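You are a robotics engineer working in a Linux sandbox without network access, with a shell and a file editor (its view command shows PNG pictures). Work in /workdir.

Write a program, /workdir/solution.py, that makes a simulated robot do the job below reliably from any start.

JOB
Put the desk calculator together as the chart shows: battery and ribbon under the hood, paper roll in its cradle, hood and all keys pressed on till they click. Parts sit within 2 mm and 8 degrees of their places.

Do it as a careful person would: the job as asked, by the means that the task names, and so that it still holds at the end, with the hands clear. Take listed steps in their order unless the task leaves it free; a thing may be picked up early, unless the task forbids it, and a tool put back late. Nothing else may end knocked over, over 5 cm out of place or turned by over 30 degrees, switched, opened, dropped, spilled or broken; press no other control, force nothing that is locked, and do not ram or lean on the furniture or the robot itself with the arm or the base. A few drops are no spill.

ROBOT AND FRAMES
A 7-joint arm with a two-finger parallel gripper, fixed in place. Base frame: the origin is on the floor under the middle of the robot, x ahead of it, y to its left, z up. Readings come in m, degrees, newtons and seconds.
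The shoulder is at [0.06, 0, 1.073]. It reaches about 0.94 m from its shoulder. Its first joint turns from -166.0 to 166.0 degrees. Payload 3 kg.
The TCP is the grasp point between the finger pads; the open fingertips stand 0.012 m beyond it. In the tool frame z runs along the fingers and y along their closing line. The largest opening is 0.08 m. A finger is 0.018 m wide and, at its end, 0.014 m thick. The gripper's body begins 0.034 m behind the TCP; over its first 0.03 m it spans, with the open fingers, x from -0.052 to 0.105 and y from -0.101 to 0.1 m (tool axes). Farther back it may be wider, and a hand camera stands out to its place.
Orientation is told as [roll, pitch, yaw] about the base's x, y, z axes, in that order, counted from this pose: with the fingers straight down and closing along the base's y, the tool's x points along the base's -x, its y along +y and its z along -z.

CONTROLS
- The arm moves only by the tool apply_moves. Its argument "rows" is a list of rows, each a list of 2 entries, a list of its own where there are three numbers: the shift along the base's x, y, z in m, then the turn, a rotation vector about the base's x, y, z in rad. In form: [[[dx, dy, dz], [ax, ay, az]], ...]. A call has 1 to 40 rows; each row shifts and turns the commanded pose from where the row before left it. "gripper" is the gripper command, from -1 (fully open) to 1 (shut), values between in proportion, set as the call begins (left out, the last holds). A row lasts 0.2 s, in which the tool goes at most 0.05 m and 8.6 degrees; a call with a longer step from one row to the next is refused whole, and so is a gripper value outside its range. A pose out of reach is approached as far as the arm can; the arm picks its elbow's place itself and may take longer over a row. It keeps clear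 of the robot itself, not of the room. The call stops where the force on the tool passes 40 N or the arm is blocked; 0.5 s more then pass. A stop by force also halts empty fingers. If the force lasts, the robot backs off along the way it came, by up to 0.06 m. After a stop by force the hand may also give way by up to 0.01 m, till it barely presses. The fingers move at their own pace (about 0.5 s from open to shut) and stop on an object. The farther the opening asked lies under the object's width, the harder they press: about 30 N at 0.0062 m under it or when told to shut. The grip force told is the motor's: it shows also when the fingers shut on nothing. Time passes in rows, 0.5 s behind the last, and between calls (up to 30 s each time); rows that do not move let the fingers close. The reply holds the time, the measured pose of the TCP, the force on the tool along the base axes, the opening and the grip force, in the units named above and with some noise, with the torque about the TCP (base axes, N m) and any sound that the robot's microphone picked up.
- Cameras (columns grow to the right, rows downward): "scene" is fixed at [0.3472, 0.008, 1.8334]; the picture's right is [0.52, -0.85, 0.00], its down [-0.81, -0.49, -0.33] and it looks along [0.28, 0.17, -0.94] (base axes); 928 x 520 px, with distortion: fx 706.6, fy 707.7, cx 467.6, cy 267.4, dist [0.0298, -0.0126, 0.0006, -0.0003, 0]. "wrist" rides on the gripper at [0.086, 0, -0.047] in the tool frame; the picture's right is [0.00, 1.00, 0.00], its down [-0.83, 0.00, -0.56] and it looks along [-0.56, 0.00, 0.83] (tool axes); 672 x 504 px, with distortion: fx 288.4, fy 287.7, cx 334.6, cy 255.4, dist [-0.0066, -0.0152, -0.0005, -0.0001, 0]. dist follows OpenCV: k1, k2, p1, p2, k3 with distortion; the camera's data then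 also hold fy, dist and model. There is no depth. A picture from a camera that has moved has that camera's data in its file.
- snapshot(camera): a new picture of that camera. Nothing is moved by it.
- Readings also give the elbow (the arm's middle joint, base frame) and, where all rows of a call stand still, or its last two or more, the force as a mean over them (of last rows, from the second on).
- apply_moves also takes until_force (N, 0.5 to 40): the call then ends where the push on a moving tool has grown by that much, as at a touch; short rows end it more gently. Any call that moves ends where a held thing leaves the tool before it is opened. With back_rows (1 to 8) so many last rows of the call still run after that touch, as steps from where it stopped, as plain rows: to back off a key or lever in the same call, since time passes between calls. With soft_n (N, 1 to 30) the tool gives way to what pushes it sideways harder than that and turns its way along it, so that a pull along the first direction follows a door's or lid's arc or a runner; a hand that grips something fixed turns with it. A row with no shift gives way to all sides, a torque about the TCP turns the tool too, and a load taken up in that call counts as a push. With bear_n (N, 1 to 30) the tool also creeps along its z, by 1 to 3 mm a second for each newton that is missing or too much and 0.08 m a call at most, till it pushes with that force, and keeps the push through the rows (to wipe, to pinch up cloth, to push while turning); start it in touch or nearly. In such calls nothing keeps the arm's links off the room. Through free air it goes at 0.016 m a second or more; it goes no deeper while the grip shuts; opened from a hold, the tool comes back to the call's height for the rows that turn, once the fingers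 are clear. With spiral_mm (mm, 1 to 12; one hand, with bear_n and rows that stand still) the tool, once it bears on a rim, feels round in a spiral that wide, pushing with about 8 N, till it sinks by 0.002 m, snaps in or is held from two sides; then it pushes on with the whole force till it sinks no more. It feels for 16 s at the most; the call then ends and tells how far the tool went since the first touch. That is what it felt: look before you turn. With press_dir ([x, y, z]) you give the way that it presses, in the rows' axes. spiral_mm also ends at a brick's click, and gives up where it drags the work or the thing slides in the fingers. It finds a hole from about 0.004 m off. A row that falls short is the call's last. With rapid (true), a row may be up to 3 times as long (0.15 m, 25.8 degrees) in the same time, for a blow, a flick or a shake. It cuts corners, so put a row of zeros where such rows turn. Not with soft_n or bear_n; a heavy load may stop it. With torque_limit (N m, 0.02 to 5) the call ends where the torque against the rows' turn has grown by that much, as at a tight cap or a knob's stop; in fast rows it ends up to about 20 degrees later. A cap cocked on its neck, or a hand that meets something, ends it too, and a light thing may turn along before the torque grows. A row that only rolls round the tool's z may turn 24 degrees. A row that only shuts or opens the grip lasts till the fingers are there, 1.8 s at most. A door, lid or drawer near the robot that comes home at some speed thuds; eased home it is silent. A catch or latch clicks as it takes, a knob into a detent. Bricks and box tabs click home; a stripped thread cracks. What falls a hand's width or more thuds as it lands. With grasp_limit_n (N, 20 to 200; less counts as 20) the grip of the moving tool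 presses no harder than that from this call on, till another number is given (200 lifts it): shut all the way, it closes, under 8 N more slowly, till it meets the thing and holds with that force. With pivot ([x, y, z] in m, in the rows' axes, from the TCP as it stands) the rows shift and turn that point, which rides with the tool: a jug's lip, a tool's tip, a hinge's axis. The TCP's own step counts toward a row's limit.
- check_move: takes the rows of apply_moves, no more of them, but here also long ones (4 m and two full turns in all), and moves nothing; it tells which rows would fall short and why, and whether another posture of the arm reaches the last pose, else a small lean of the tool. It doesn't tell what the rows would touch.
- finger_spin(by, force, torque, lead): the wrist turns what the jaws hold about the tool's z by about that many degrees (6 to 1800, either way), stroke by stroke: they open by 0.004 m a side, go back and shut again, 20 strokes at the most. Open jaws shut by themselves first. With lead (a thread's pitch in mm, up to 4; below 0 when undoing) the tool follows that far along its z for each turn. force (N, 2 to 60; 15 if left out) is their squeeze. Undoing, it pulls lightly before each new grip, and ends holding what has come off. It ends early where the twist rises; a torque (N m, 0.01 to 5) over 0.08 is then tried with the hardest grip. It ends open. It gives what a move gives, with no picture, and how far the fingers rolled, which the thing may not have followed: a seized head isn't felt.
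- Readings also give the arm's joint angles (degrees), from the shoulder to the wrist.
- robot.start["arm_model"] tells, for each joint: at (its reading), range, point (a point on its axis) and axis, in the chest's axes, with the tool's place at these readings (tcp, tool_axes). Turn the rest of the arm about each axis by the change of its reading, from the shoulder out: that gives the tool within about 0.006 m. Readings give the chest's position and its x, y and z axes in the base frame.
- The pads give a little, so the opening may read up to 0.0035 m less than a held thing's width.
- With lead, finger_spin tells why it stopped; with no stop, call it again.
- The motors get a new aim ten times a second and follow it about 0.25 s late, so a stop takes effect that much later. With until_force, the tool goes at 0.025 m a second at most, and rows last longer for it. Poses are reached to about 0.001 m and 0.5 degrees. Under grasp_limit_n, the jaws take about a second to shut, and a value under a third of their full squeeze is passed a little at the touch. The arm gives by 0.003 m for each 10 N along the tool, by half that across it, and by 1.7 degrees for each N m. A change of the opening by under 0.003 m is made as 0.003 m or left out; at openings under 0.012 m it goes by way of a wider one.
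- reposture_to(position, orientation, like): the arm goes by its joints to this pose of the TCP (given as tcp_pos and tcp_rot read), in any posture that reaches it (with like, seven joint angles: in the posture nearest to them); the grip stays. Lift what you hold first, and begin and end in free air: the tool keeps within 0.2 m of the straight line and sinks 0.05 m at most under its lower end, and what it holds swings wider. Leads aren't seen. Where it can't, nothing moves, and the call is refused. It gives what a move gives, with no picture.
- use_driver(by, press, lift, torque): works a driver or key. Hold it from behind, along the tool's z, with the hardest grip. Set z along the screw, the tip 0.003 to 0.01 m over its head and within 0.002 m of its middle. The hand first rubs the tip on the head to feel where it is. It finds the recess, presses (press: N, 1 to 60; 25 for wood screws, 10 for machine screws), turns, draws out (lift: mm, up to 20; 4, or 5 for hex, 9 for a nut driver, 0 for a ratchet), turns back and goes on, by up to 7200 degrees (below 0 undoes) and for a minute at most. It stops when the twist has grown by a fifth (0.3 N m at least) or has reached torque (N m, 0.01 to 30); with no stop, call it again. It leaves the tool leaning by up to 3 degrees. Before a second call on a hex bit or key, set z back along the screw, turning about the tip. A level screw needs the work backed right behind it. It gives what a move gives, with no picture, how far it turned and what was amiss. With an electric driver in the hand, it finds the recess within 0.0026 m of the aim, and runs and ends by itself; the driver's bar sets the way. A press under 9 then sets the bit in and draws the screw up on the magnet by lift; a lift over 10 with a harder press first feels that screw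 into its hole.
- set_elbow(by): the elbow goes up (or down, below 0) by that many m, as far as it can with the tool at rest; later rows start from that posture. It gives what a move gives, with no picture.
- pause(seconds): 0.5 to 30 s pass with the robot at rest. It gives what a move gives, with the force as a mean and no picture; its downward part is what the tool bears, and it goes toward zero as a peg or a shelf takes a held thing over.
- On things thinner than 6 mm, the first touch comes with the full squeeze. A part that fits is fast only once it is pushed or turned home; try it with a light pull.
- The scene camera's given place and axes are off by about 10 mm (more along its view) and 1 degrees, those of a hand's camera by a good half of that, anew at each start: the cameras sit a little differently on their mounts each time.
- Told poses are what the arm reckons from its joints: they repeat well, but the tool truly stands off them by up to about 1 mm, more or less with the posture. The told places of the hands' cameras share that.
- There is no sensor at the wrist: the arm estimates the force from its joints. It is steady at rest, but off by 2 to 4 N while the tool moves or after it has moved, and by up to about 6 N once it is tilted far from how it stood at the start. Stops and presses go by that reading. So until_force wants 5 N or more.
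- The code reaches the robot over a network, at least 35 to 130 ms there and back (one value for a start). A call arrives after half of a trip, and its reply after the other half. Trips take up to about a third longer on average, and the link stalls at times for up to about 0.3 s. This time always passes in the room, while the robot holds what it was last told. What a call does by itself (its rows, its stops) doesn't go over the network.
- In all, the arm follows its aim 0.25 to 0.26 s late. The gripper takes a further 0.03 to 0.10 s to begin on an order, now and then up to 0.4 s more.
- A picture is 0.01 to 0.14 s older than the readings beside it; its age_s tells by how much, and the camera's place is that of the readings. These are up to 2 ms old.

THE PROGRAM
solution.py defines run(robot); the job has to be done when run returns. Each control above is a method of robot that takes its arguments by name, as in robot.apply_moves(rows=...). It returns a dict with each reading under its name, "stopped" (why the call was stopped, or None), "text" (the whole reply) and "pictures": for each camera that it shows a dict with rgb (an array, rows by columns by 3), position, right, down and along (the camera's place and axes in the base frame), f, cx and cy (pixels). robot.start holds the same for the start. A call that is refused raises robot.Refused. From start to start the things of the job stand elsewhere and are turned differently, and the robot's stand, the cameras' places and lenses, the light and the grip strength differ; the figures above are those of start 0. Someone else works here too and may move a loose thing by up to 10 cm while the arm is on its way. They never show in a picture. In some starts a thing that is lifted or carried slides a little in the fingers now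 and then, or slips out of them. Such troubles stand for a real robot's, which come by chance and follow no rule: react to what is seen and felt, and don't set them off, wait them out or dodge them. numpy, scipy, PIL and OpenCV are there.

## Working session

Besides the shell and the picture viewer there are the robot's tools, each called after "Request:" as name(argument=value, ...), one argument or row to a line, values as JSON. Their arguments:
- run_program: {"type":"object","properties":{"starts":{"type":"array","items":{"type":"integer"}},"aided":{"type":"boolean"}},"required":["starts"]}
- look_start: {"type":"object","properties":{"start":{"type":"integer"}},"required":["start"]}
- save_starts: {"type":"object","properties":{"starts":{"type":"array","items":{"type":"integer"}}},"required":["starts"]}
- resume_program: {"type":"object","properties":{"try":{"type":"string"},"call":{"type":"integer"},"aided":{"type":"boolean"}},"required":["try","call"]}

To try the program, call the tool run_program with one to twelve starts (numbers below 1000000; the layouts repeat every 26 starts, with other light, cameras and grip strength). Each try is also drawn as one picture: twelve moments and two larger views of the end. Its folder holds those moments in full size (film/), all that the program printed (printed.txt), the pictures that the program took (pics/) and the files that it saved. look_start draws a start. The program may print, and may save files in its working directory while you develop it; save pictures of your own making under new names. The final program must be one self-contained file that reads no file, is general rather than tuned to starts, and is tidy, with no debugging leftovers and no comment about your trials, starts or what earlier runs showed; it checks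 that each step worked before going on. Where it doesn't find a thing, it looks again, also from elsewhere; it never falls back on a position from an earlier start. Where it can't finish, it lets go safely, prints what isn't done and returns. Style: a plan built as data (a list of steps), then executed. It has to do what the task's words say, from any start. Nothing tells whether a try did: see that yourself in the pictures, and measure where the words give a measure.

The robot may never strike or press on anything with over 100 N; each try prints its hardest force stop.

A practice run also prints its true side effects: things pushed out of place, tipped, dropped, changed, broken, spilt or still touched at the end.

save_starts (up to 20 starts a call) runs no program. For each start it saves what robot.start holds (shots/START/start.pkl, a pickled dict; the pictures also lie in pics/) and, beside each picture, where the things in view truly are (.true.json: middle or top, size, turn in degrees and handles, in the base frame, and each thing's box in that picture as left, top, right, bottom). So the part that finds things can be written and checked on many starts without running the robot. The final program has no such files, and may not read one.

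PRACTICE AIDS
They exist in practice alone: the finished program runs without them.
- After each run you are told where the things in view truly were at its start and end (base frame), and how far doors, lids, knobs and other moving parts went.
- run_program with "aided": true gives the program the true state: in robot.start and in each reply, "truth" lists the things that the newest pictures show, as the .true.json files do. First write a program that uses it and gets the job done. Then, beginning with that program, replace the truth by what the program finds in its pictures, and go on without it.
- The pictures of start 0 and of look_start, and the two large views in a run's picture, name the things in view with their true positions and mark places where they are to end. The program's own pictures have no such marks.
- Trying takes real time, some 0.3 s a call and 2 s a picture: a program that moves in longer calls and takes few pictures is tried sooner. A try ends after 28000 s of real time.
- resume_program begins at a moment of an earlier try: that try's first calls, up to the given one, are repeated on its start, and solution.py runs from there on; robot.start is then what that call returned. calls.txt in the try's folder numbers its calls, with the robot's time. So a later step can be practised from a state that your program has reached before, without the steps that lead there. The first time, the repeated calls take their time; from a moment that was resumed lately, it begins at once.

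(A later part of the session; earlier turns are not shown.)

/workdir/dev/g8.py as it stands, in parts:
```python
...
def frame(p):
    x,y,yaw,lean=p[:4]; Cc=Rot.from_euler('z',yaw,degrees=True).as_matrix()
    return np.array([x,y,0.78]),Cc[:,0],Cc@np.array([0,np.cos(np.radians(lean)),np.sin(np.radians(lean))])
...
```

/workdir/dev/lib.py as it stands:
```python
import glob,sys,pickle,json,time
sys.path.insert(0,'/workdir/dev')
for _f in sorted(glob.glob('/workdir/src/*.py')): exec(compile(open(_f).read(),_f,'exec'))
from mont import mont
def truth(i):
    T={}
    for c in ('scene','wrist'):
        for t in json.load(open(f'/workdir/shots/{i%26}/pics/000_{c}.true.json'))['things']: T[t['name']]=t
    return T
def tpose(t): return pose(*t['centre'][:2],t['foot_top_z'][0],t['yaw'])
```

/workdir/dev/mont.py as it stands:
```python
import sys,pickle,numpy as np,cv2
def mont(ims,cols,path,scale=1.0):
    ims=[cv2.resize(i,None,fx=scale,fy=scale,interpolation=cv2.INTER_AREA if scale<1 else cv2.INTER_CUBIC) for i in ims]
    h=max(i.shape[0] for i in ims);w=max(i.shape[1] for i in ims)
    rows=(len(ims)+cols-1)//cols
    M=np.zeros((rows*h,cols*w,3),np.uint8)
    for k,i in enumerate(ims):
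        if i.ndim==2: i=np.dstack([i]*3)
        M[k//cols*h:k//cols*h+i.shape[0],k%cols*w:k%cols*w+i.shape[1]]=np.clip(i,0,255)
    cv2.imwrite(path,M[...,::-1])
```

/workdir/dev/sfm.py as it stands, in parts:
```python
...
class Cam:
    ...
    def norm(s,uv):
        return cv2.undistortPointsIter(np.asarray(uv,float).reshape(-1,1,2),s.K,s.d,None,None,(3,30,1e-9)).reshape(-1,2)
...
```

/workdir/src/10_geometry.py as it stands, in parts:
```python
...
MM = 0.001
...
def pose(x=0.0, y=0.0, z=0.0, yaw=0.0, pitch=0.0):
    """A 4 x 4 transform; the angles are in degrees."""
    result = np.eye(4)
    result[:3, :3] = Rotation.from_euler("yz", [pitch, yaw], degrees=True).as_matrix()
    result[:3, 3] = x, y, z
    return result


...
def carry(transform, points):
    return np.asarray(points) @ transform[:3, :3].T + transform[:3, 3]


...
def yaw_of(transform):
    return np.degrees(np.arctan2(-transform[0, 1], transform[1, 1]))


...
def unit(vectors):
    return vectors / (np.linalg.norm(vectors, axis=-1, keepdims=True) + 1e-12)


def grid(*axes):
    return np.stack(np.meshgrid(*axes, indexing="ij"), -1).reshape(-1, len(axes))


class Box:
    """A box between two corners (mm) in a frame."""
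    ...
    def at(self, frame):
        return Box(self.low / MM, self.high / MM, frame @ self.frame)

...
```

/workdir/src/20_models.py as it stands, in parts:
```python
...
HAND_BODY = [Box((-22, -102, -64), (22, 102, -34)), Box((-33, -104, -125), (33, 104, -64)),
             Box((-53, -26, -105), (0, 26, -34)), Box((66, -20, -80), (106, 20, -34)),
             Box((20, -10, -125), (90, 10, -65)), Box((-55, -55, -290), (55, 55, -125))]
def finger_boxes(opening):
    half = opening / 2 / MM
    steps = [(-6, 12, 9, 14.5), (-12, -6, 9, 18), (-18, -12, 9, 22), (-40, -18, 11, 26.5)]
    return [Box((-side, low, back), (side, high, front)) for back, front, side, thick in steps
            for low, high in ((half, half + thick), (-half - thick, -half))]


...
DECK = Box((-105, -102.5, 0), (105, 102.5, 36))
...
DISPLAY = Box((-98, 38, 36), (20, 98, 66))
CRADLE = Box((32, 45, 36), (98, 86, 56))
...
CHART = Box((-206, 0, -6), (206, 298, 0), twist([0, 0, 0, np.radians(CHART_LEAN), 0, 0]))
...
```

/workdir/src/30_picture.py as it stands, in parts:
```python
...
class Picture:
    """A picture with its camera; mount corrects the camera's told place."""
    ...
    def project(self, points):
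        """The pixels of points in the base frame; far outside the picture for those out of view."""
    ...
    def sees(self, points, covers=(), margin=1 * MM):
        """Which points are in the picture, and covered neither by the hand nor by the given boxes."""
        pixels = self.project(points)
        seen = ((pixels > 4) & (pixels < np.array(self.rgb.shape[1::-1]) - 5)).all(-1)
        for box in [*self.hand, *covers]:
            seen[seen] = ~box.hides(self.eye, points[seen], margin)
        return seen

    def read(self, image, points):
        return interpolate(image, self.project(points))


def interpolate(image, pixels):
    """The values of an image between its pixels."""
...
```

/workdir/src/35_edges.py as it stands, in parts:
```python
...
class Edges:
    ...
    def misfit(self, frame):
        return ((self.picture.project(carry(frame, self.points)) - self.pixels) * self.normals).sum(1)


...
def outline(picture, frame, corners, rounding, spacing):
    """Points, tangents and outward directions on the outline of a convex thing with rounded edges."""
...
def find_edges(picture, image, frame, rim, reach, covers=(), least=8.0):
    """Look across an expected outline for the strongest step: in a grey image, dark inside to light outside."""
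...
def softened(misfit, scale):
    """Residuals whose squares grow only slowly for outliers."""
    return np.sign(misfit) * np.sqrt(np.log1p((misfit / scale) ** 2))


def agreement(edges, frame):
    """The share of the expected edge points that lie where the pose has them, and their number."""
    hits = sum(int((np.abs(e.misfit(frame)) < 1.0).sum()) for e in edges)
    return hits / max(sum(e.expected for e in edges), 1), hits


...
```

```bash
cd /workdir; cat >> dev/lib.py <<'E'
def load(run):
    D=pickle.load(open(f'/workdir/runs/{run}/log.pkl','rb'))
    for e in D['log']:
        e['pic']=Picture(e['data'],e.get('mount',D['mount']) if e['tag'] not in('first','cal') else D['mount'],[b.at(e['tool']) for b in finger_boxes(e['opening']+MM)+HAND_BODY[:1]])
    return D
def rect(P,F,xr,yr,z,res,image=None):
    xs=np.arange(xr[0],xr[1]+1e-9,res); ys=np.arange(yr[1],yr[0]-1e-9,-res)
    X=carry(F,np.stack(np.broadcast_arrays(xs[None,:],ys[:,None],z),-1)*MM)
    uv=P.project(X).astype(np.float32)
    return cv2.remap(P.rgb if image is None else image,uv[...,0],uv[...,1],cv2.INTER_CUBIC)
E
cat > dev/t2.py <<'E'
exec(open('dev/lib.py').read())
D=load('007_start13'); ims=[]
S=[e for e in D['log'] if e['tag']=='survey']
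for e in [S[i] for i in (0,2,3,5,6,7)]:
    P=e['pic']; im=P.rgb.copy()
    X=grid(np.arange(-.4,.4,.004),np.arange(-.4,.4,.004),[0])+np.r_[P.eye[:2],0.78]
    uv=P.project(X); s=P.sees(X)
    for u,v in uv[~s].astype(int):
        if 0<=u<672 and 0<=v<504: im[v,u]=(255,0,255)
    ims.append(im)
mont(ims,3,'/tmp/a.png',0.95)
for e in D['log'][::4]:
    r=e['pic'].rgb.reshape(-1,3); w=(r[:,0]>1.2*r[:,1])&(r[:,1]>1.3*r[:,2])&(r[:,0]>60); m=np.median(r[w],0); print(e['tag'],m,np.round(m/m[1],2),round(w.mean(),2))
E
python3 dev/t2.py
```

```text
first [169. 127.  82.] [1.33 1.   0.65] 0.34
cal [167. 125.  81.] [1.34 1.   0.65] 0.31
survey [159. 118.  76.] [1.35 1.   0.64] 0.39
survey [179. 135.  87.] [1.33 1.   0.64] 0.34
survey [166. 125.  81.] [1.33 1.   0.65] 0.46
close [151. 112.  72.] [1.35 1.   0.64] 0.55
close [148. 110.  70.] [1.35 1.   0.64] 0.59
close [149. 111.  72.] [1.34 1.   0.65] 0.5
close [179. 136.  88.] [1.32 1.   0.65] 0.46
close [168. 128.  83.] [1.31 1.   0.65] 0.51
close [169. 127.  80.] [1.33 1.   0.63] 0.52
close [183. 138.  87.] [1.33 1.   0.63] 0.61
close [168. 127.  81.] [1.32 1.   0.64] 0.62
```

View /tmp/a.png

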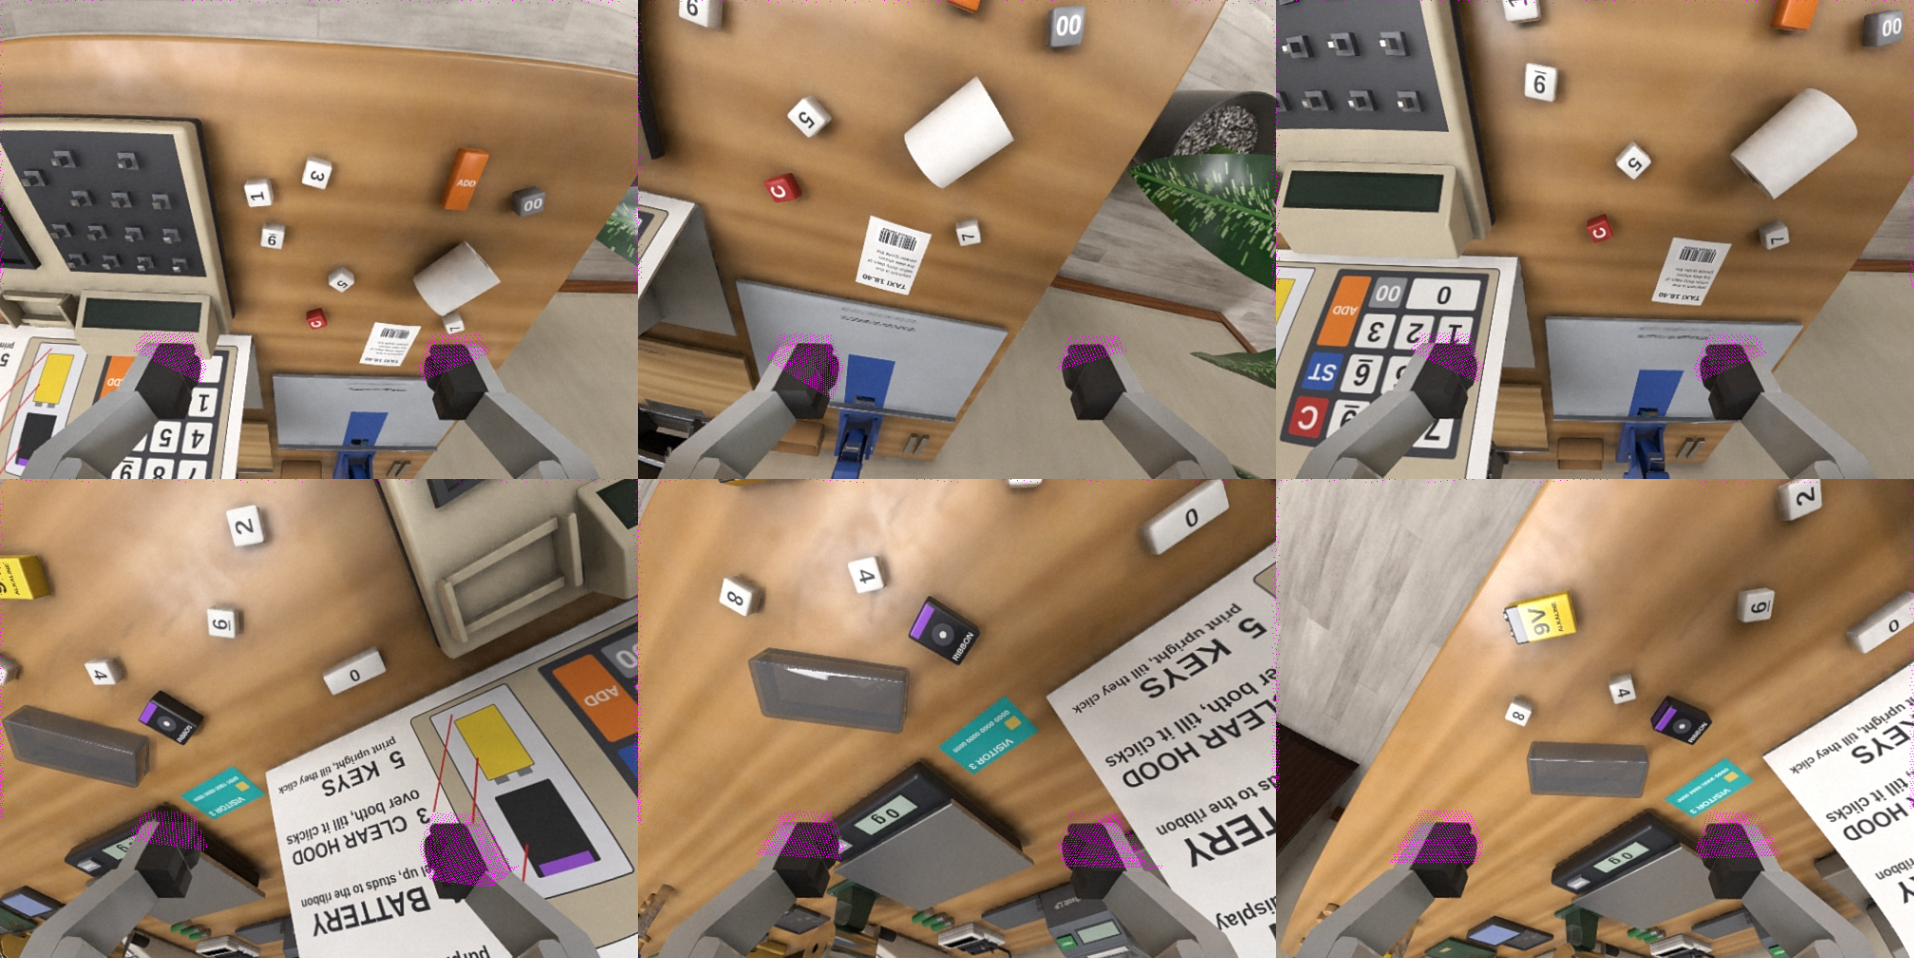

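```bash
cd /workdir; cat > dev/t3.py <<'E'
exec(open('dev/lib.py').read())
D=load('007_start13'); T=truth(13)
S=[e for e in D['log'] if e['tag']=='survey']; pics=[e['pic'] for e in D['log']]
def ray(P,uv,z):
    n=(np.array(uv)-P.centre)/P.focus; d=P.frame[:3,:3]@np.r_[n,1]; return P.eye+d*(z-P.eye[2])/d[2]
start={k.split()[-2] if k.endswith('keycap') else k.split()[-1]:tpose(t) for k,t in T.items()}; start.pop('calculator')
start['zero']=pose(0.725,0.189,0.78,-48)
p=ray(S[0]['pic'],(531/.95,204/.95),0.794); q=ray(S[0]['pic'],(540/.95,204/.95),0.794); start['double']=pose(p[0],p[1],0.78,np.degrees(np.arctan2(*(q-p)[1::-1])))
p=ray(S[6]['pic'],((765-638)/.95,(690-479)/.95),0.795); q=ray(S[6]['pic'],((900-638)/.95,(703-479)/.95),0.795); start['hood']=pose(*((p+q)/2)[:2],0.78,np.degrees(np.arctan2(*(q-p)[1::-1]))+90)
size={k:(19,19,14,1.5) for k in start}; size.update(zero=(47,19,14,1.5),add=(19,47,14,1.5),battery=(26,45,17.5,1.5),cassette=(30,44,18,1),hood=(49,113,22,2),roll=(57,45,45,0))
w=unit(np.array([1.33,1,0.65])); a=unit(np.cross(w,[0,1,0])); M=np.c_[0.3*w,a,np.cross(w,a)].astype(np.float32)
for P in pics: P.c=P.rgb@M
def corners(k,s):
    if k=='roll':
        t=np.linspace(0,2*np.pi,40,endpoint=False)
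        return np.array([(x*s[0]/2,s[1]/2*np.cos(a),s[1]/2*(1+np.sin(a))) for x in(-1,1) for a in t])*MM
    return Box((-s[0]/2,-s[1]/2,0),(s[0]/2,s[1]/2,s[2])).corners(s[3]*MM)
covers=[b.at(D['calc']) for b in (DECK,DISPLAY,CRADLE)]+[CHART.at(D['chart'])]
out={}
for k,F0 in start.items():
    s=np.array(size[k],float); x=np.zeros(4)
    use=[P for P in pics if P.sees(carry(F0,corners(k,s)),covers).all() and np.linalg.norm(P.eye-F0[:3,3])<0.22]
    fr=lambda x:F0@pose(x[0]*MM,x[1]*MM,x[2]*MM,x[3])
    for reach in (10,6,3,2,2,2):
        E=[find_edges(P,P.c,fr(x),outline(P,fr(x),corners(k,s),s[3]*MM,2*MM),reach) for P in use]
        def res(p):
            sc=np.diag([*(p[4:7]/s[:3]),1]) 
            return np.r_[softened(np.concatenate([e.misfit(fr(p)@sc) for e in E]),reach/4),(p[4:7]-size[k][:3])/(1 if reach<4 else 0.05),p[2]/0.1]
        r=least_squares(res,np.r_[x,s[:3]]); x=r.x[:4]; s[:3]=r.x[4:]
    print(k,len(use),np.round(x,2),np.round(s,2),agreement(E,fr(x)),np.round(np.median(np.abs(np.concatenate([e.misfit(fr(x)) for e in E]))),2))
    use=sorted(use,key=lambda P:np.linalg.norm(P.eye-F0[:3,3]))[:8]
    h=size[k][2]; L=12 if max(size[k][:2])<20 else (26 if k!='hood' else 60)
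    out[k]=(fr(x),np.array([rect(P,fr(x),(-L,L),(-L,L),h,L/120) for P in use]))
pickle.dump(out,open('dev/tops13.pkl','wb'))
mont([np.median(v[1],0) for v in out.values()],7,'/tmp/a.png')
E
python3 dev/t3.py
```

```text
battery 4 [ 0.14 -1.86  0.03  0.16] [26.36 44.73 17.91  1.5 ] (0.9357142857142857, 262) 0.21
cassette 8 [ 0.45  0.32  0.42 -0.38] [29.42 43.18 17.48  1.  ] (0.8817567567567568, 522) 0.25
roll 5 [0.33 0.91 0.18 0.31] [56.89 44.9  48.48  0.  ] (0.8043478260869565, 370) 0.49
seven 3 [ 0.39 -0.97  0.12 -0.03] [17.69 18.79 14.91  1.5 ] (0.8854166666666666, 85) 0.16
eight 7 [-0.23 -0.37  0.2  -0.  ] [18.72 18.65 14.31  1.5 ] (0.8616071428571429, 193) 0.27
nine 12 [ 0.11 -1.16  0.42  0.45] [18.67 18.81 14.13  1.5 ] (0.9240837696335078, 353) 0.28
clear 4 [ 0.24 -0.76  0.14  0.33] [18.47 18.47 14.13  1.5 ] (0.96875, 124) 0.2
four 11 [-0.74 -0.71  0.43  0.38] [18.82 18.66 14.05  1.5 ] (0.8892045454545454, 313) 0.2
five 8 [-0.88 -0.11  0.36  0.33] [18.9  18.74 14.1   1.5 ] (0.95703125, 245) 0.24
six 12 [ 0.76  0.61  0.46 -0.1 ] [18.75 18.75 14.14  1.5 ] (0.8952879581151832, 342) 0.34
subtotal 4 [-0.58 -0.37  0.22 -0.43] [18.48 18.62 14.27  1.5 ] (0.9765625, 125) 0.27
one 7 [ 0.62  0.08  0.32 -0.08] [18.71 18.84 14.09  1.5 ] (0.875, 196) 0.27
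two 7 [0.7  0.69 0.28 0.26] [18.8  18.77 14.33  1.5 ] (0.9107142857142857, 204) 0.25
three 7 [-0.43 -0.49  0.29  0.31] [18.73 18.75 14.21  1.5 ] (0.9196428571428571, 206) 0.23
add 7 [-0.33  1.16  0.51  0.08] [18.48 46.56 14.3   1.5 ] (0.9150485436893204, 377) 0.27
zero 5 [-0.08 -0.32  0.3  -0.08] [46.72 17.91 14.44  1.5 ] (0.8733333333333333, 262) 0.36
double 6 [ 2.43 -0.22  0.22 18.08] [18.76 18.48 14.53  1.5 ] (0.8958333333333334, 172) 0.25
hood 5 [ 2.5  -0.71 -0.1  -0.46] [ 50.03 114.7   25.18   2.  ] (0.32422802850356297, 273) 0.7
```

View /tmp/a.png

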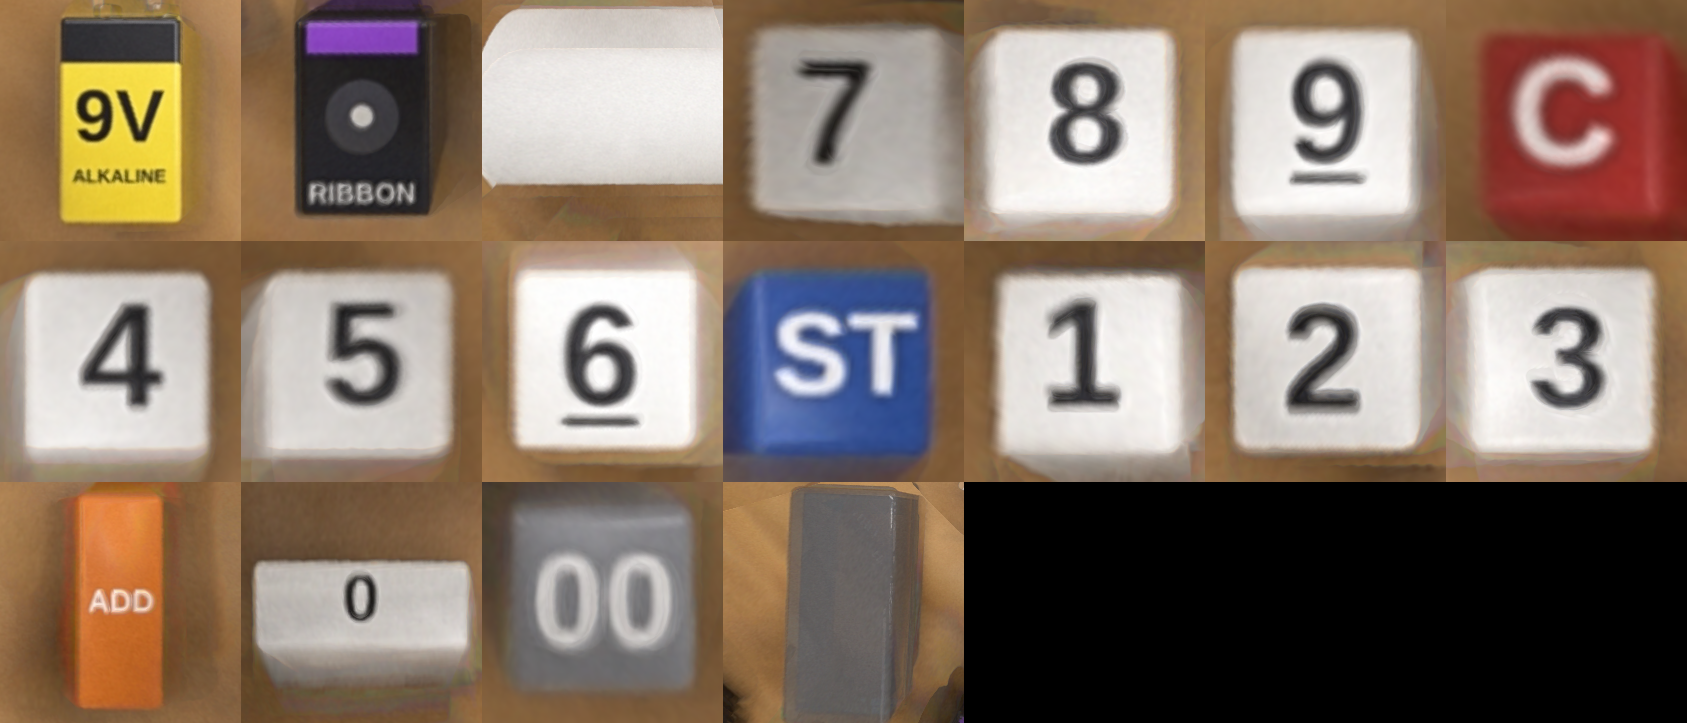

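```bash
cd /workdir; cat > dev/t4.py <<'E'
src=open('dev/t3.py').read(); exec(src[:src.index('out={}')])
k='hood'; F0=pickle.load(open('dev/tops13.pkl','rb'))[k][0]
s=np.array([49,113,22,1.5]); x=np.zeros(4)
use=[P for P in pics if P.sees(carry(F0,corners(k,s)),covers).mean()>0.7 and np.linalg.norm(P.eye-F0[:3,3])<0.3]
fr=lambda x:F0@pose(x[0]*MM,x[1]*MM,x[2]*MM,x[3])
for reach in (10,8,6,4,3,2,2,2):
    E=[find_edges(P,P.c,fr(x),outline(P,fr(x),corners(k,s),s[3]*MM,3*MM),reach) for P in use]
    def res(p):
        sc=np.diag([*(p[4:7]/s[:3]),1]) 
        return np.r_[softened(np.concatenate([e.misfit(fr(p)@sc) for e in E]),reach/4),p[2]/0.1]
    r=least_squares(res,np.r_[x,s[:3]]); x=r.x[:4]; s[:3]=r.x[4:]
    print(k,len(use),np.round(x,2),np.round(s,2),agreement(E,fr(x)))
print(fr(x)[:3,3],yaw_of(fr(x)))
ims=[]
for P,e in zip(use,E):
    c=P.project(carry(fr(x),[0,0,0.01])); Z=2.2
    A=np.array([[Z,0,230-Z*c[0]],[0,Z,200-Z*c[1]]]); im=cv2.warpAffine(P.rgb,A,(460,400),flags=cv2.INTER_CUBIC)
    for u,v in P.project(carry(fr(x),e.points))@A[:,:2].T+A[:,2]: cv2.circle(im,(int(round(u)),int(round(v))),1,(0,255,0),-1)
    ims.append(im)
mont(ims[:8],4,'/tmp/a.png')
E
python3 dev/t4.py
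```

```text
hood 11 [ 1.54 -0.36 -0.01 -2.14] [ 50.45 114.25  27.04   1.5 ] (0.22486772486772486, 255)
hood 11 [ 1.5  -0.34 -0.   -2.25] [ 50.27 114.08  26.99   1.5 ] (0.8850380388841927, 1047)
hood 11 [ 1.46 -0.35  0.01 -2.25] [ 50.39 114.18  26.89   1.5 ] (0.9010327022375215, 1047)
hood 11 [ 1.43 -0.36  0.03 -2.27] [ 50.49 114.24  26.81   1.5 ] (0.9225473321858864, 1072)
hood 11 [ 1.43 -0.36  0.06 -2.27] [ 50.56 114.27  26.75   1.5 ] (0.9259896729776248, 1076)
hood 11 [ 1.45 -0.35  0.16 -2.28] [ 50.68 114.27  26.62   1.5 ] (0.9199655765920827, 1069)
hood 11 [ 1.45 -0.35  0.19 -2.28] [ 50.71 114.29  26.59   1.5 ] (0.9216867469879518, 1071)
hood 11 [ 1.45 -0.35  0.19 -2.27] [ 50.71 114.3   26.59   1.5 ] (0.9216867469879518, 1071)
[ 0.86186624 -0.04332805  0.78008744] 174.91781733512286
```

View /tmp/a.png

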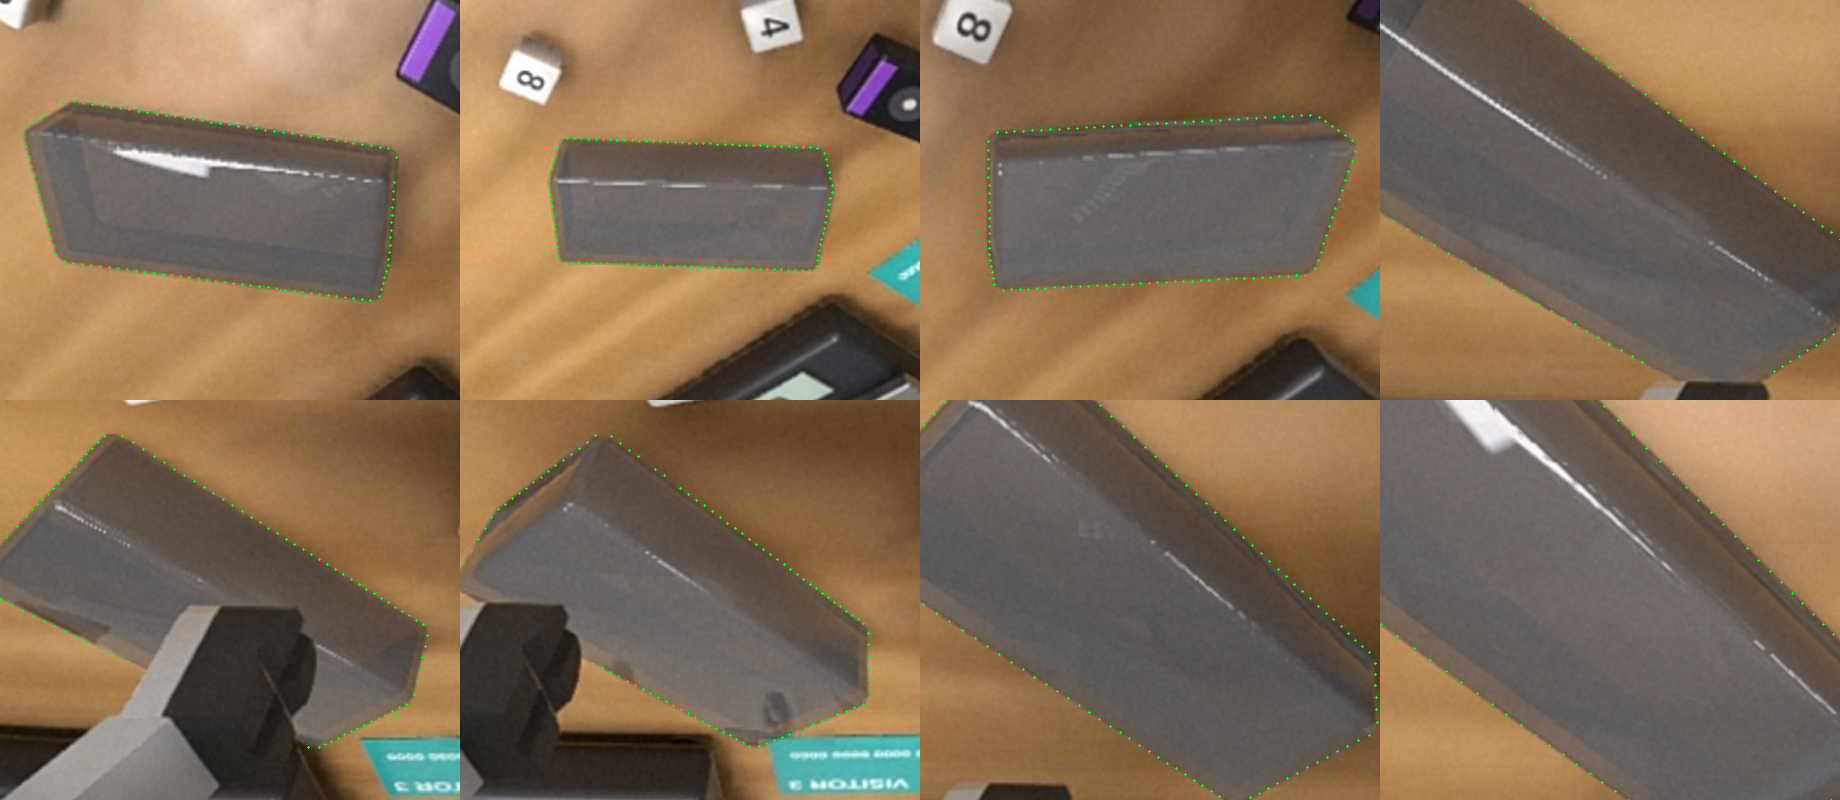

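```bash
cd /workdir; cat > dev/strokes.py <<'E'
exec(open('dev/lib.py').read())
tops=pickle.load(open('dev/tops13.pkl','rb'))
def loop(cx,cy,rx,ry): return [(cx,cy+ry),(cx+.8*rx,cy+.68*ry),(cx+.8*rx,cy-.68*ry),(cx,cy-ry),(cx-.8*rx,cy-.68*ry),(cx-.8*rx,cy+.68*ry),(cx,cy+ry)]
G={'seven':(1.7,[[(-2.8,5.2),(2.8,5.2)],[(2.6,4.8),(0.4,0.8),(-0.5,-3.5)]]),
'eight':(1.7,[loop(0,3.3,2.4,2.1),loop(0,-1.2,2.7,2.4)]),
'nine':(1.7,[loop(0,2.7,2.5,2.6),[(2.6,2.5),(2.3,-1.5),(0,-3.6),(-2.3,-2.5)],[(-3,-5.7),(3,-5.7)]]),
'six':(1.7,[loop(0.1,-1,2.5,2.6),[(-2.6,-0.5),(-2.1,3.3),(0.2,5.4),(2.3,4.3)],[(-3,-5.7),(3,-5.7)]]),
'clear':(1.9,[[(3.7,3.7),(0.2,5.4),(-3.6,2.8),(-3.6,-1),(0.2,-3.6),(3.8,-1.8)]]),
'four':(1.7,[[(1.7,5.3),(1.7,-3.6)],[(1.2,5.2),(-3.2,-1.2)],[(-3.2,-1.4),(3.3,-1.4)]]),
'five':(1.7,[[(2.5,5.2),(-2,5.2)],[(-2,5.2),(-2.3,1)],[(-2.3,1),(0.4,1.9),(2.8,-0.7),(0,-3.6),(-2.6,-2.2)]]),
'subtotal':(1.5,[[(-1.4,3.3),(-3.6,4.2),(-5.8,2.6),(-3.6,0.9),(-1.1,-0.9),(-3.6,-2.7),(-6,-1.5)],[(0.9,4.1),(6.5,4.1)],[(3.7,4.1),(3.7,-2.7)]]),
'one':(1.7,[[(0.4,5.3),(0.4,-3.5)],[(0.2,5.3),(-2.3,3.8)],[(-2.5,-3.5),(3,-3.5)]]),
'two':(1.7,[[(-2.4,3.7),(0,5.4),(2.5,3.2),(0,0),(-2.6,-3.3)],[(-2.6,-3.5),(2.9,-3.5)]]),
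'three':(1.7,[[(-2.4,3.9),(0,5.4),(2.4,3.3),(-0.4,1)],[(-0.4,1),(2.7,-1.2),(0,-3.6),(-2.7,-2)]]),
'add':(0.8,[[(-6.6,-1.7),(-4.7,2.4)],[(-4.7,2.4),(-2.8,-1.7)],[(-5.8,-0.7),(-3.6,-0.7)],[(-1.5,2.3),(-1.5,-1.7)],[(-1.5,2.3),(1.2,1.8),(1.2,-1.2),(-1.5,-1.7)],[(3.2,2.3),(3.2,-1.7)],[(3.2,2.3),(5.9,1.8),(5.9,-1.2),(3.2,-1.7)]]),
'zero':(1.6,[loop(0,1,2.6,4.3)]),
'double':(1.4,[loop(-3.6,0.3,2.4,4),loop(3.6,0.3,2.4,4)]),
'battery':(2.0,[loop(-5.2,3,2.6,2.7),[(-2.6,3),(-2.9,-1.5),(-5.2,-3.8),(-7.6,-2.6)],[(0.4,5.5),(4.4,-3.8)],[(8.4,5.5),(4.4,-3.8)]]),
}
def curve(p):
    p=np.array(p,float); closed=len(p)>2 and np.allclose(p[0],p[-1])
    if closed: p[-1]=p[0]
    return CubicSpline(np.linspace(0,1,len(p)),p,bc_type='periodic' if closed else 'natural')(np.linspace(0,1,8*len(p)-7))
def ink(strokes,w,X,soft=0.45):
    d=np.full(len(X),9.)
    for s in strokes:
        c=curve(s); a=c[:-1]; b=c[1:]-a
        t=np.clip(((X[:,None]-a)*b).sum(2)/(b*b).sum(1),0,1)
        d=np.minimum(d,np.linalg.norm(X[:,None]-a-t[...,None]*b,axis=2).min(1))
    return 1/(1+np.exp((d-w/2)/(soft/1.7)))
ims=[];res_={}
for k,(w,S) in G.items():
    L=12 if k not in('add','zero','battery') else 26
    st=tops[k][1][...,1:].mean(-1); c=slice(int(120-7.5/L*120),int(120+7.5/L*120))
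    st=(st-st[:,c,c].mean((1,2),keepdims=True))/st[:,c,c].std((1,2),keepdims=True); im=np.median(st,0).astype(np.float32)
    if k=='double': im=im[::-1,::-1].copy()
    ext=7.6 if k!='battery' else 10
    X=grid(np.arange(-ext,ext+.1,0.4),np.arange(-7.6,7.7,0.4)); v=interpolate(im,np.c_[120+X[:,0]*120/L,120-X[:,1]*120/L])
    closed=[len(s)>2 and s[0]==s[-1] for s in S]; free=[np.array(s[:-1] if c else s) for s,c in zip(S,closed)]
    x0=np.concatenate([f.ravel() for f in free])
    def unpack(x):
        o=[];i=0
        for f,c in zip(free,closed):
            p=x[i:i+f.size].reshape(-1,2); i+=f.size; o.append(np.r_[p,p[:1]] if c else p)
        return o
    def res(x):
        A=np.c_[ink(unpack(x[1:]),x[0],X),np.ones(len(X)),X]
        return np.r_[A@np.linalg.lstsq(A,v,rcond=None)[0]-v,(x[1:]-x0)*0.8,(x[0]-w)*10]
    r=least_squares(res,np.r_[w,x0],max_nfev=15); S2=[np.round(s,1) for s in unpack(r.x[1:])]
    t=ink(S2,r.x[0],X); n=len(set(X[:,0]))
    res_[k]=(round(float(r.x[0]),1),S2); print(k,res_[k][0],round(abs(np.corrcoef(t,v)[0,1]),3),' | '.join(' '.join(f'{a+0:g},{b+0:g}' for a,b in s) for s in S2))
    ims+= [cv2.resize(np.rot90(a.reshape(n,-1)).astype(np.float32),(120,120)) for a in (t*255,(v-v.min())/np.ptp(v)*255)]
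pickle.dump(res_,open('dev/strokes.pkl','wb'))
mont(ims,10,'/tmp/a.png')
E
python3 dev/strokes.py
```

```text
seven 1.6 0.972 -3.4,5.1 1.7,5 | 1.6,4.3 -0.9,-0.1 -2,-3.6
eight 1.5 0.971 -0.1,5.1 2.2,4.2 2,2 -0.1,0.9 -2,2.2 -2,4.1 -0.1,5.1 | 0,0.9 1.9,0.2 2.6,-2.4 -0.1,-3.7 -2.5,-2.1 -1.7,0.2 0,0.9
nine 1.4 0.931 -0.1,5.1 2,4.1 2.2,1.4 0.1,0.2 -2.1,1 -2.1,4 -0.1,5.1 | 2.7,2.7 2.3,-1.8 -0.1,-3.5 -2.3,-2.6 | -2.2,-5.9 2.3,-5.8
six 1.4 0.951 0.2,1.2 1.9,0.4 2.2,-2.2 0.3,-3.7 -2.2,-2.7 -2.1,0.2 0.2,1.2 | -2.9,-0.9 -2.3,3.3 -0.1,5 1.9,4.1 | -2.8,-6 2.4,-6
clear 2.1 0.993 3.2,3.7 0.6,5.1 -3.4,3.5 -3.3,-1.9 0.8,-3.5 3.3,-1.8
four 1.4 0.975 1.8,4.9 1.8,-3.7 | 1,4.9 -3,-0.9 | -3,-1.5 3.3,-1.7
five 1.5 0.982 2.3,5.2 -1.9,4.9 | -1.8,5 -2,1.1 | -2,1.1 1.9,1.2 2.8,-2 0.2,-3.6 -2.1,-2.5
subtotal 1.4 0.951 -1.1,3.5 -4,4.2 -5.7,2.4 -3.3,1 -0.7,-0.5 -2.5,-2.6 -5.9,-1.6 | 1.4,4 6.6,4 | 3.9,4 3.9,-2.5
one 1.6 0.965 0.1,5 0.1,-3.5 | -0.1,5.1 -2.4,4.2 | -2.4,-3.6 2.4,-3.6
two 1.5 0.984 -2.8,3.5 -0.1,4.8 2,2.5 -0.6,-0.8 -2.9,-3.2 | -3,-3.8 2.2,-3.9
three 1.5 0.969 -2.2,3.6 -0.3,4.7 2.5,3.5 0.8,0.3 | 0.2,0.6 2.8,-1.6 0.6,-4 -2.4,-2.6
add 1.1 0.981 -6.2,-1.4 -4.9,2.1 | -4.5,2 -3.1,-1.5 | -5.8,-0.4 -3.6,-0.6 | -1.4,2.1 -1.5,-1.6 | -1.4,2.1 1.1,1.6 1.5,-0.9 -1.6,-1.6 | 3.4,2 3.3,-1.5 | 3.4,2.1 6,1.5 6.2,-1 3.2,-1.5
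zero 1.6 0.983 -0.1,5.3 2.1,3.5 1.9,-1.6 0.1,-3.3 -2.1,-2 -2.5,3.2 -0.1,5.3
double 1.6 0.964 -3.6,3.6 -1.8,2.3 -1.7,-2.3 -3.6,-3.9 -5.7,-2.3 -5.6,2.4 -3.6,3.6 | 3.6,3.7 5.4,2.4 5.5,-2.3 3.6,-3.9 1.5,-2.3 1.7,2.4 3.6,3.7
battery 1.8 0.97 -5.3,5.7 -3.3,4.3 -3.3,1.7 -5.2,0.4 -7.8,1 -8.1,4.5 -5.3,5.7 | -2.8,2.9 -3.2,-2 -5.8,-3.8 -8.1,-2.8 | 0.4,5.7 3.8,-3.6 | 8,5.6 4.7,-3.6
```

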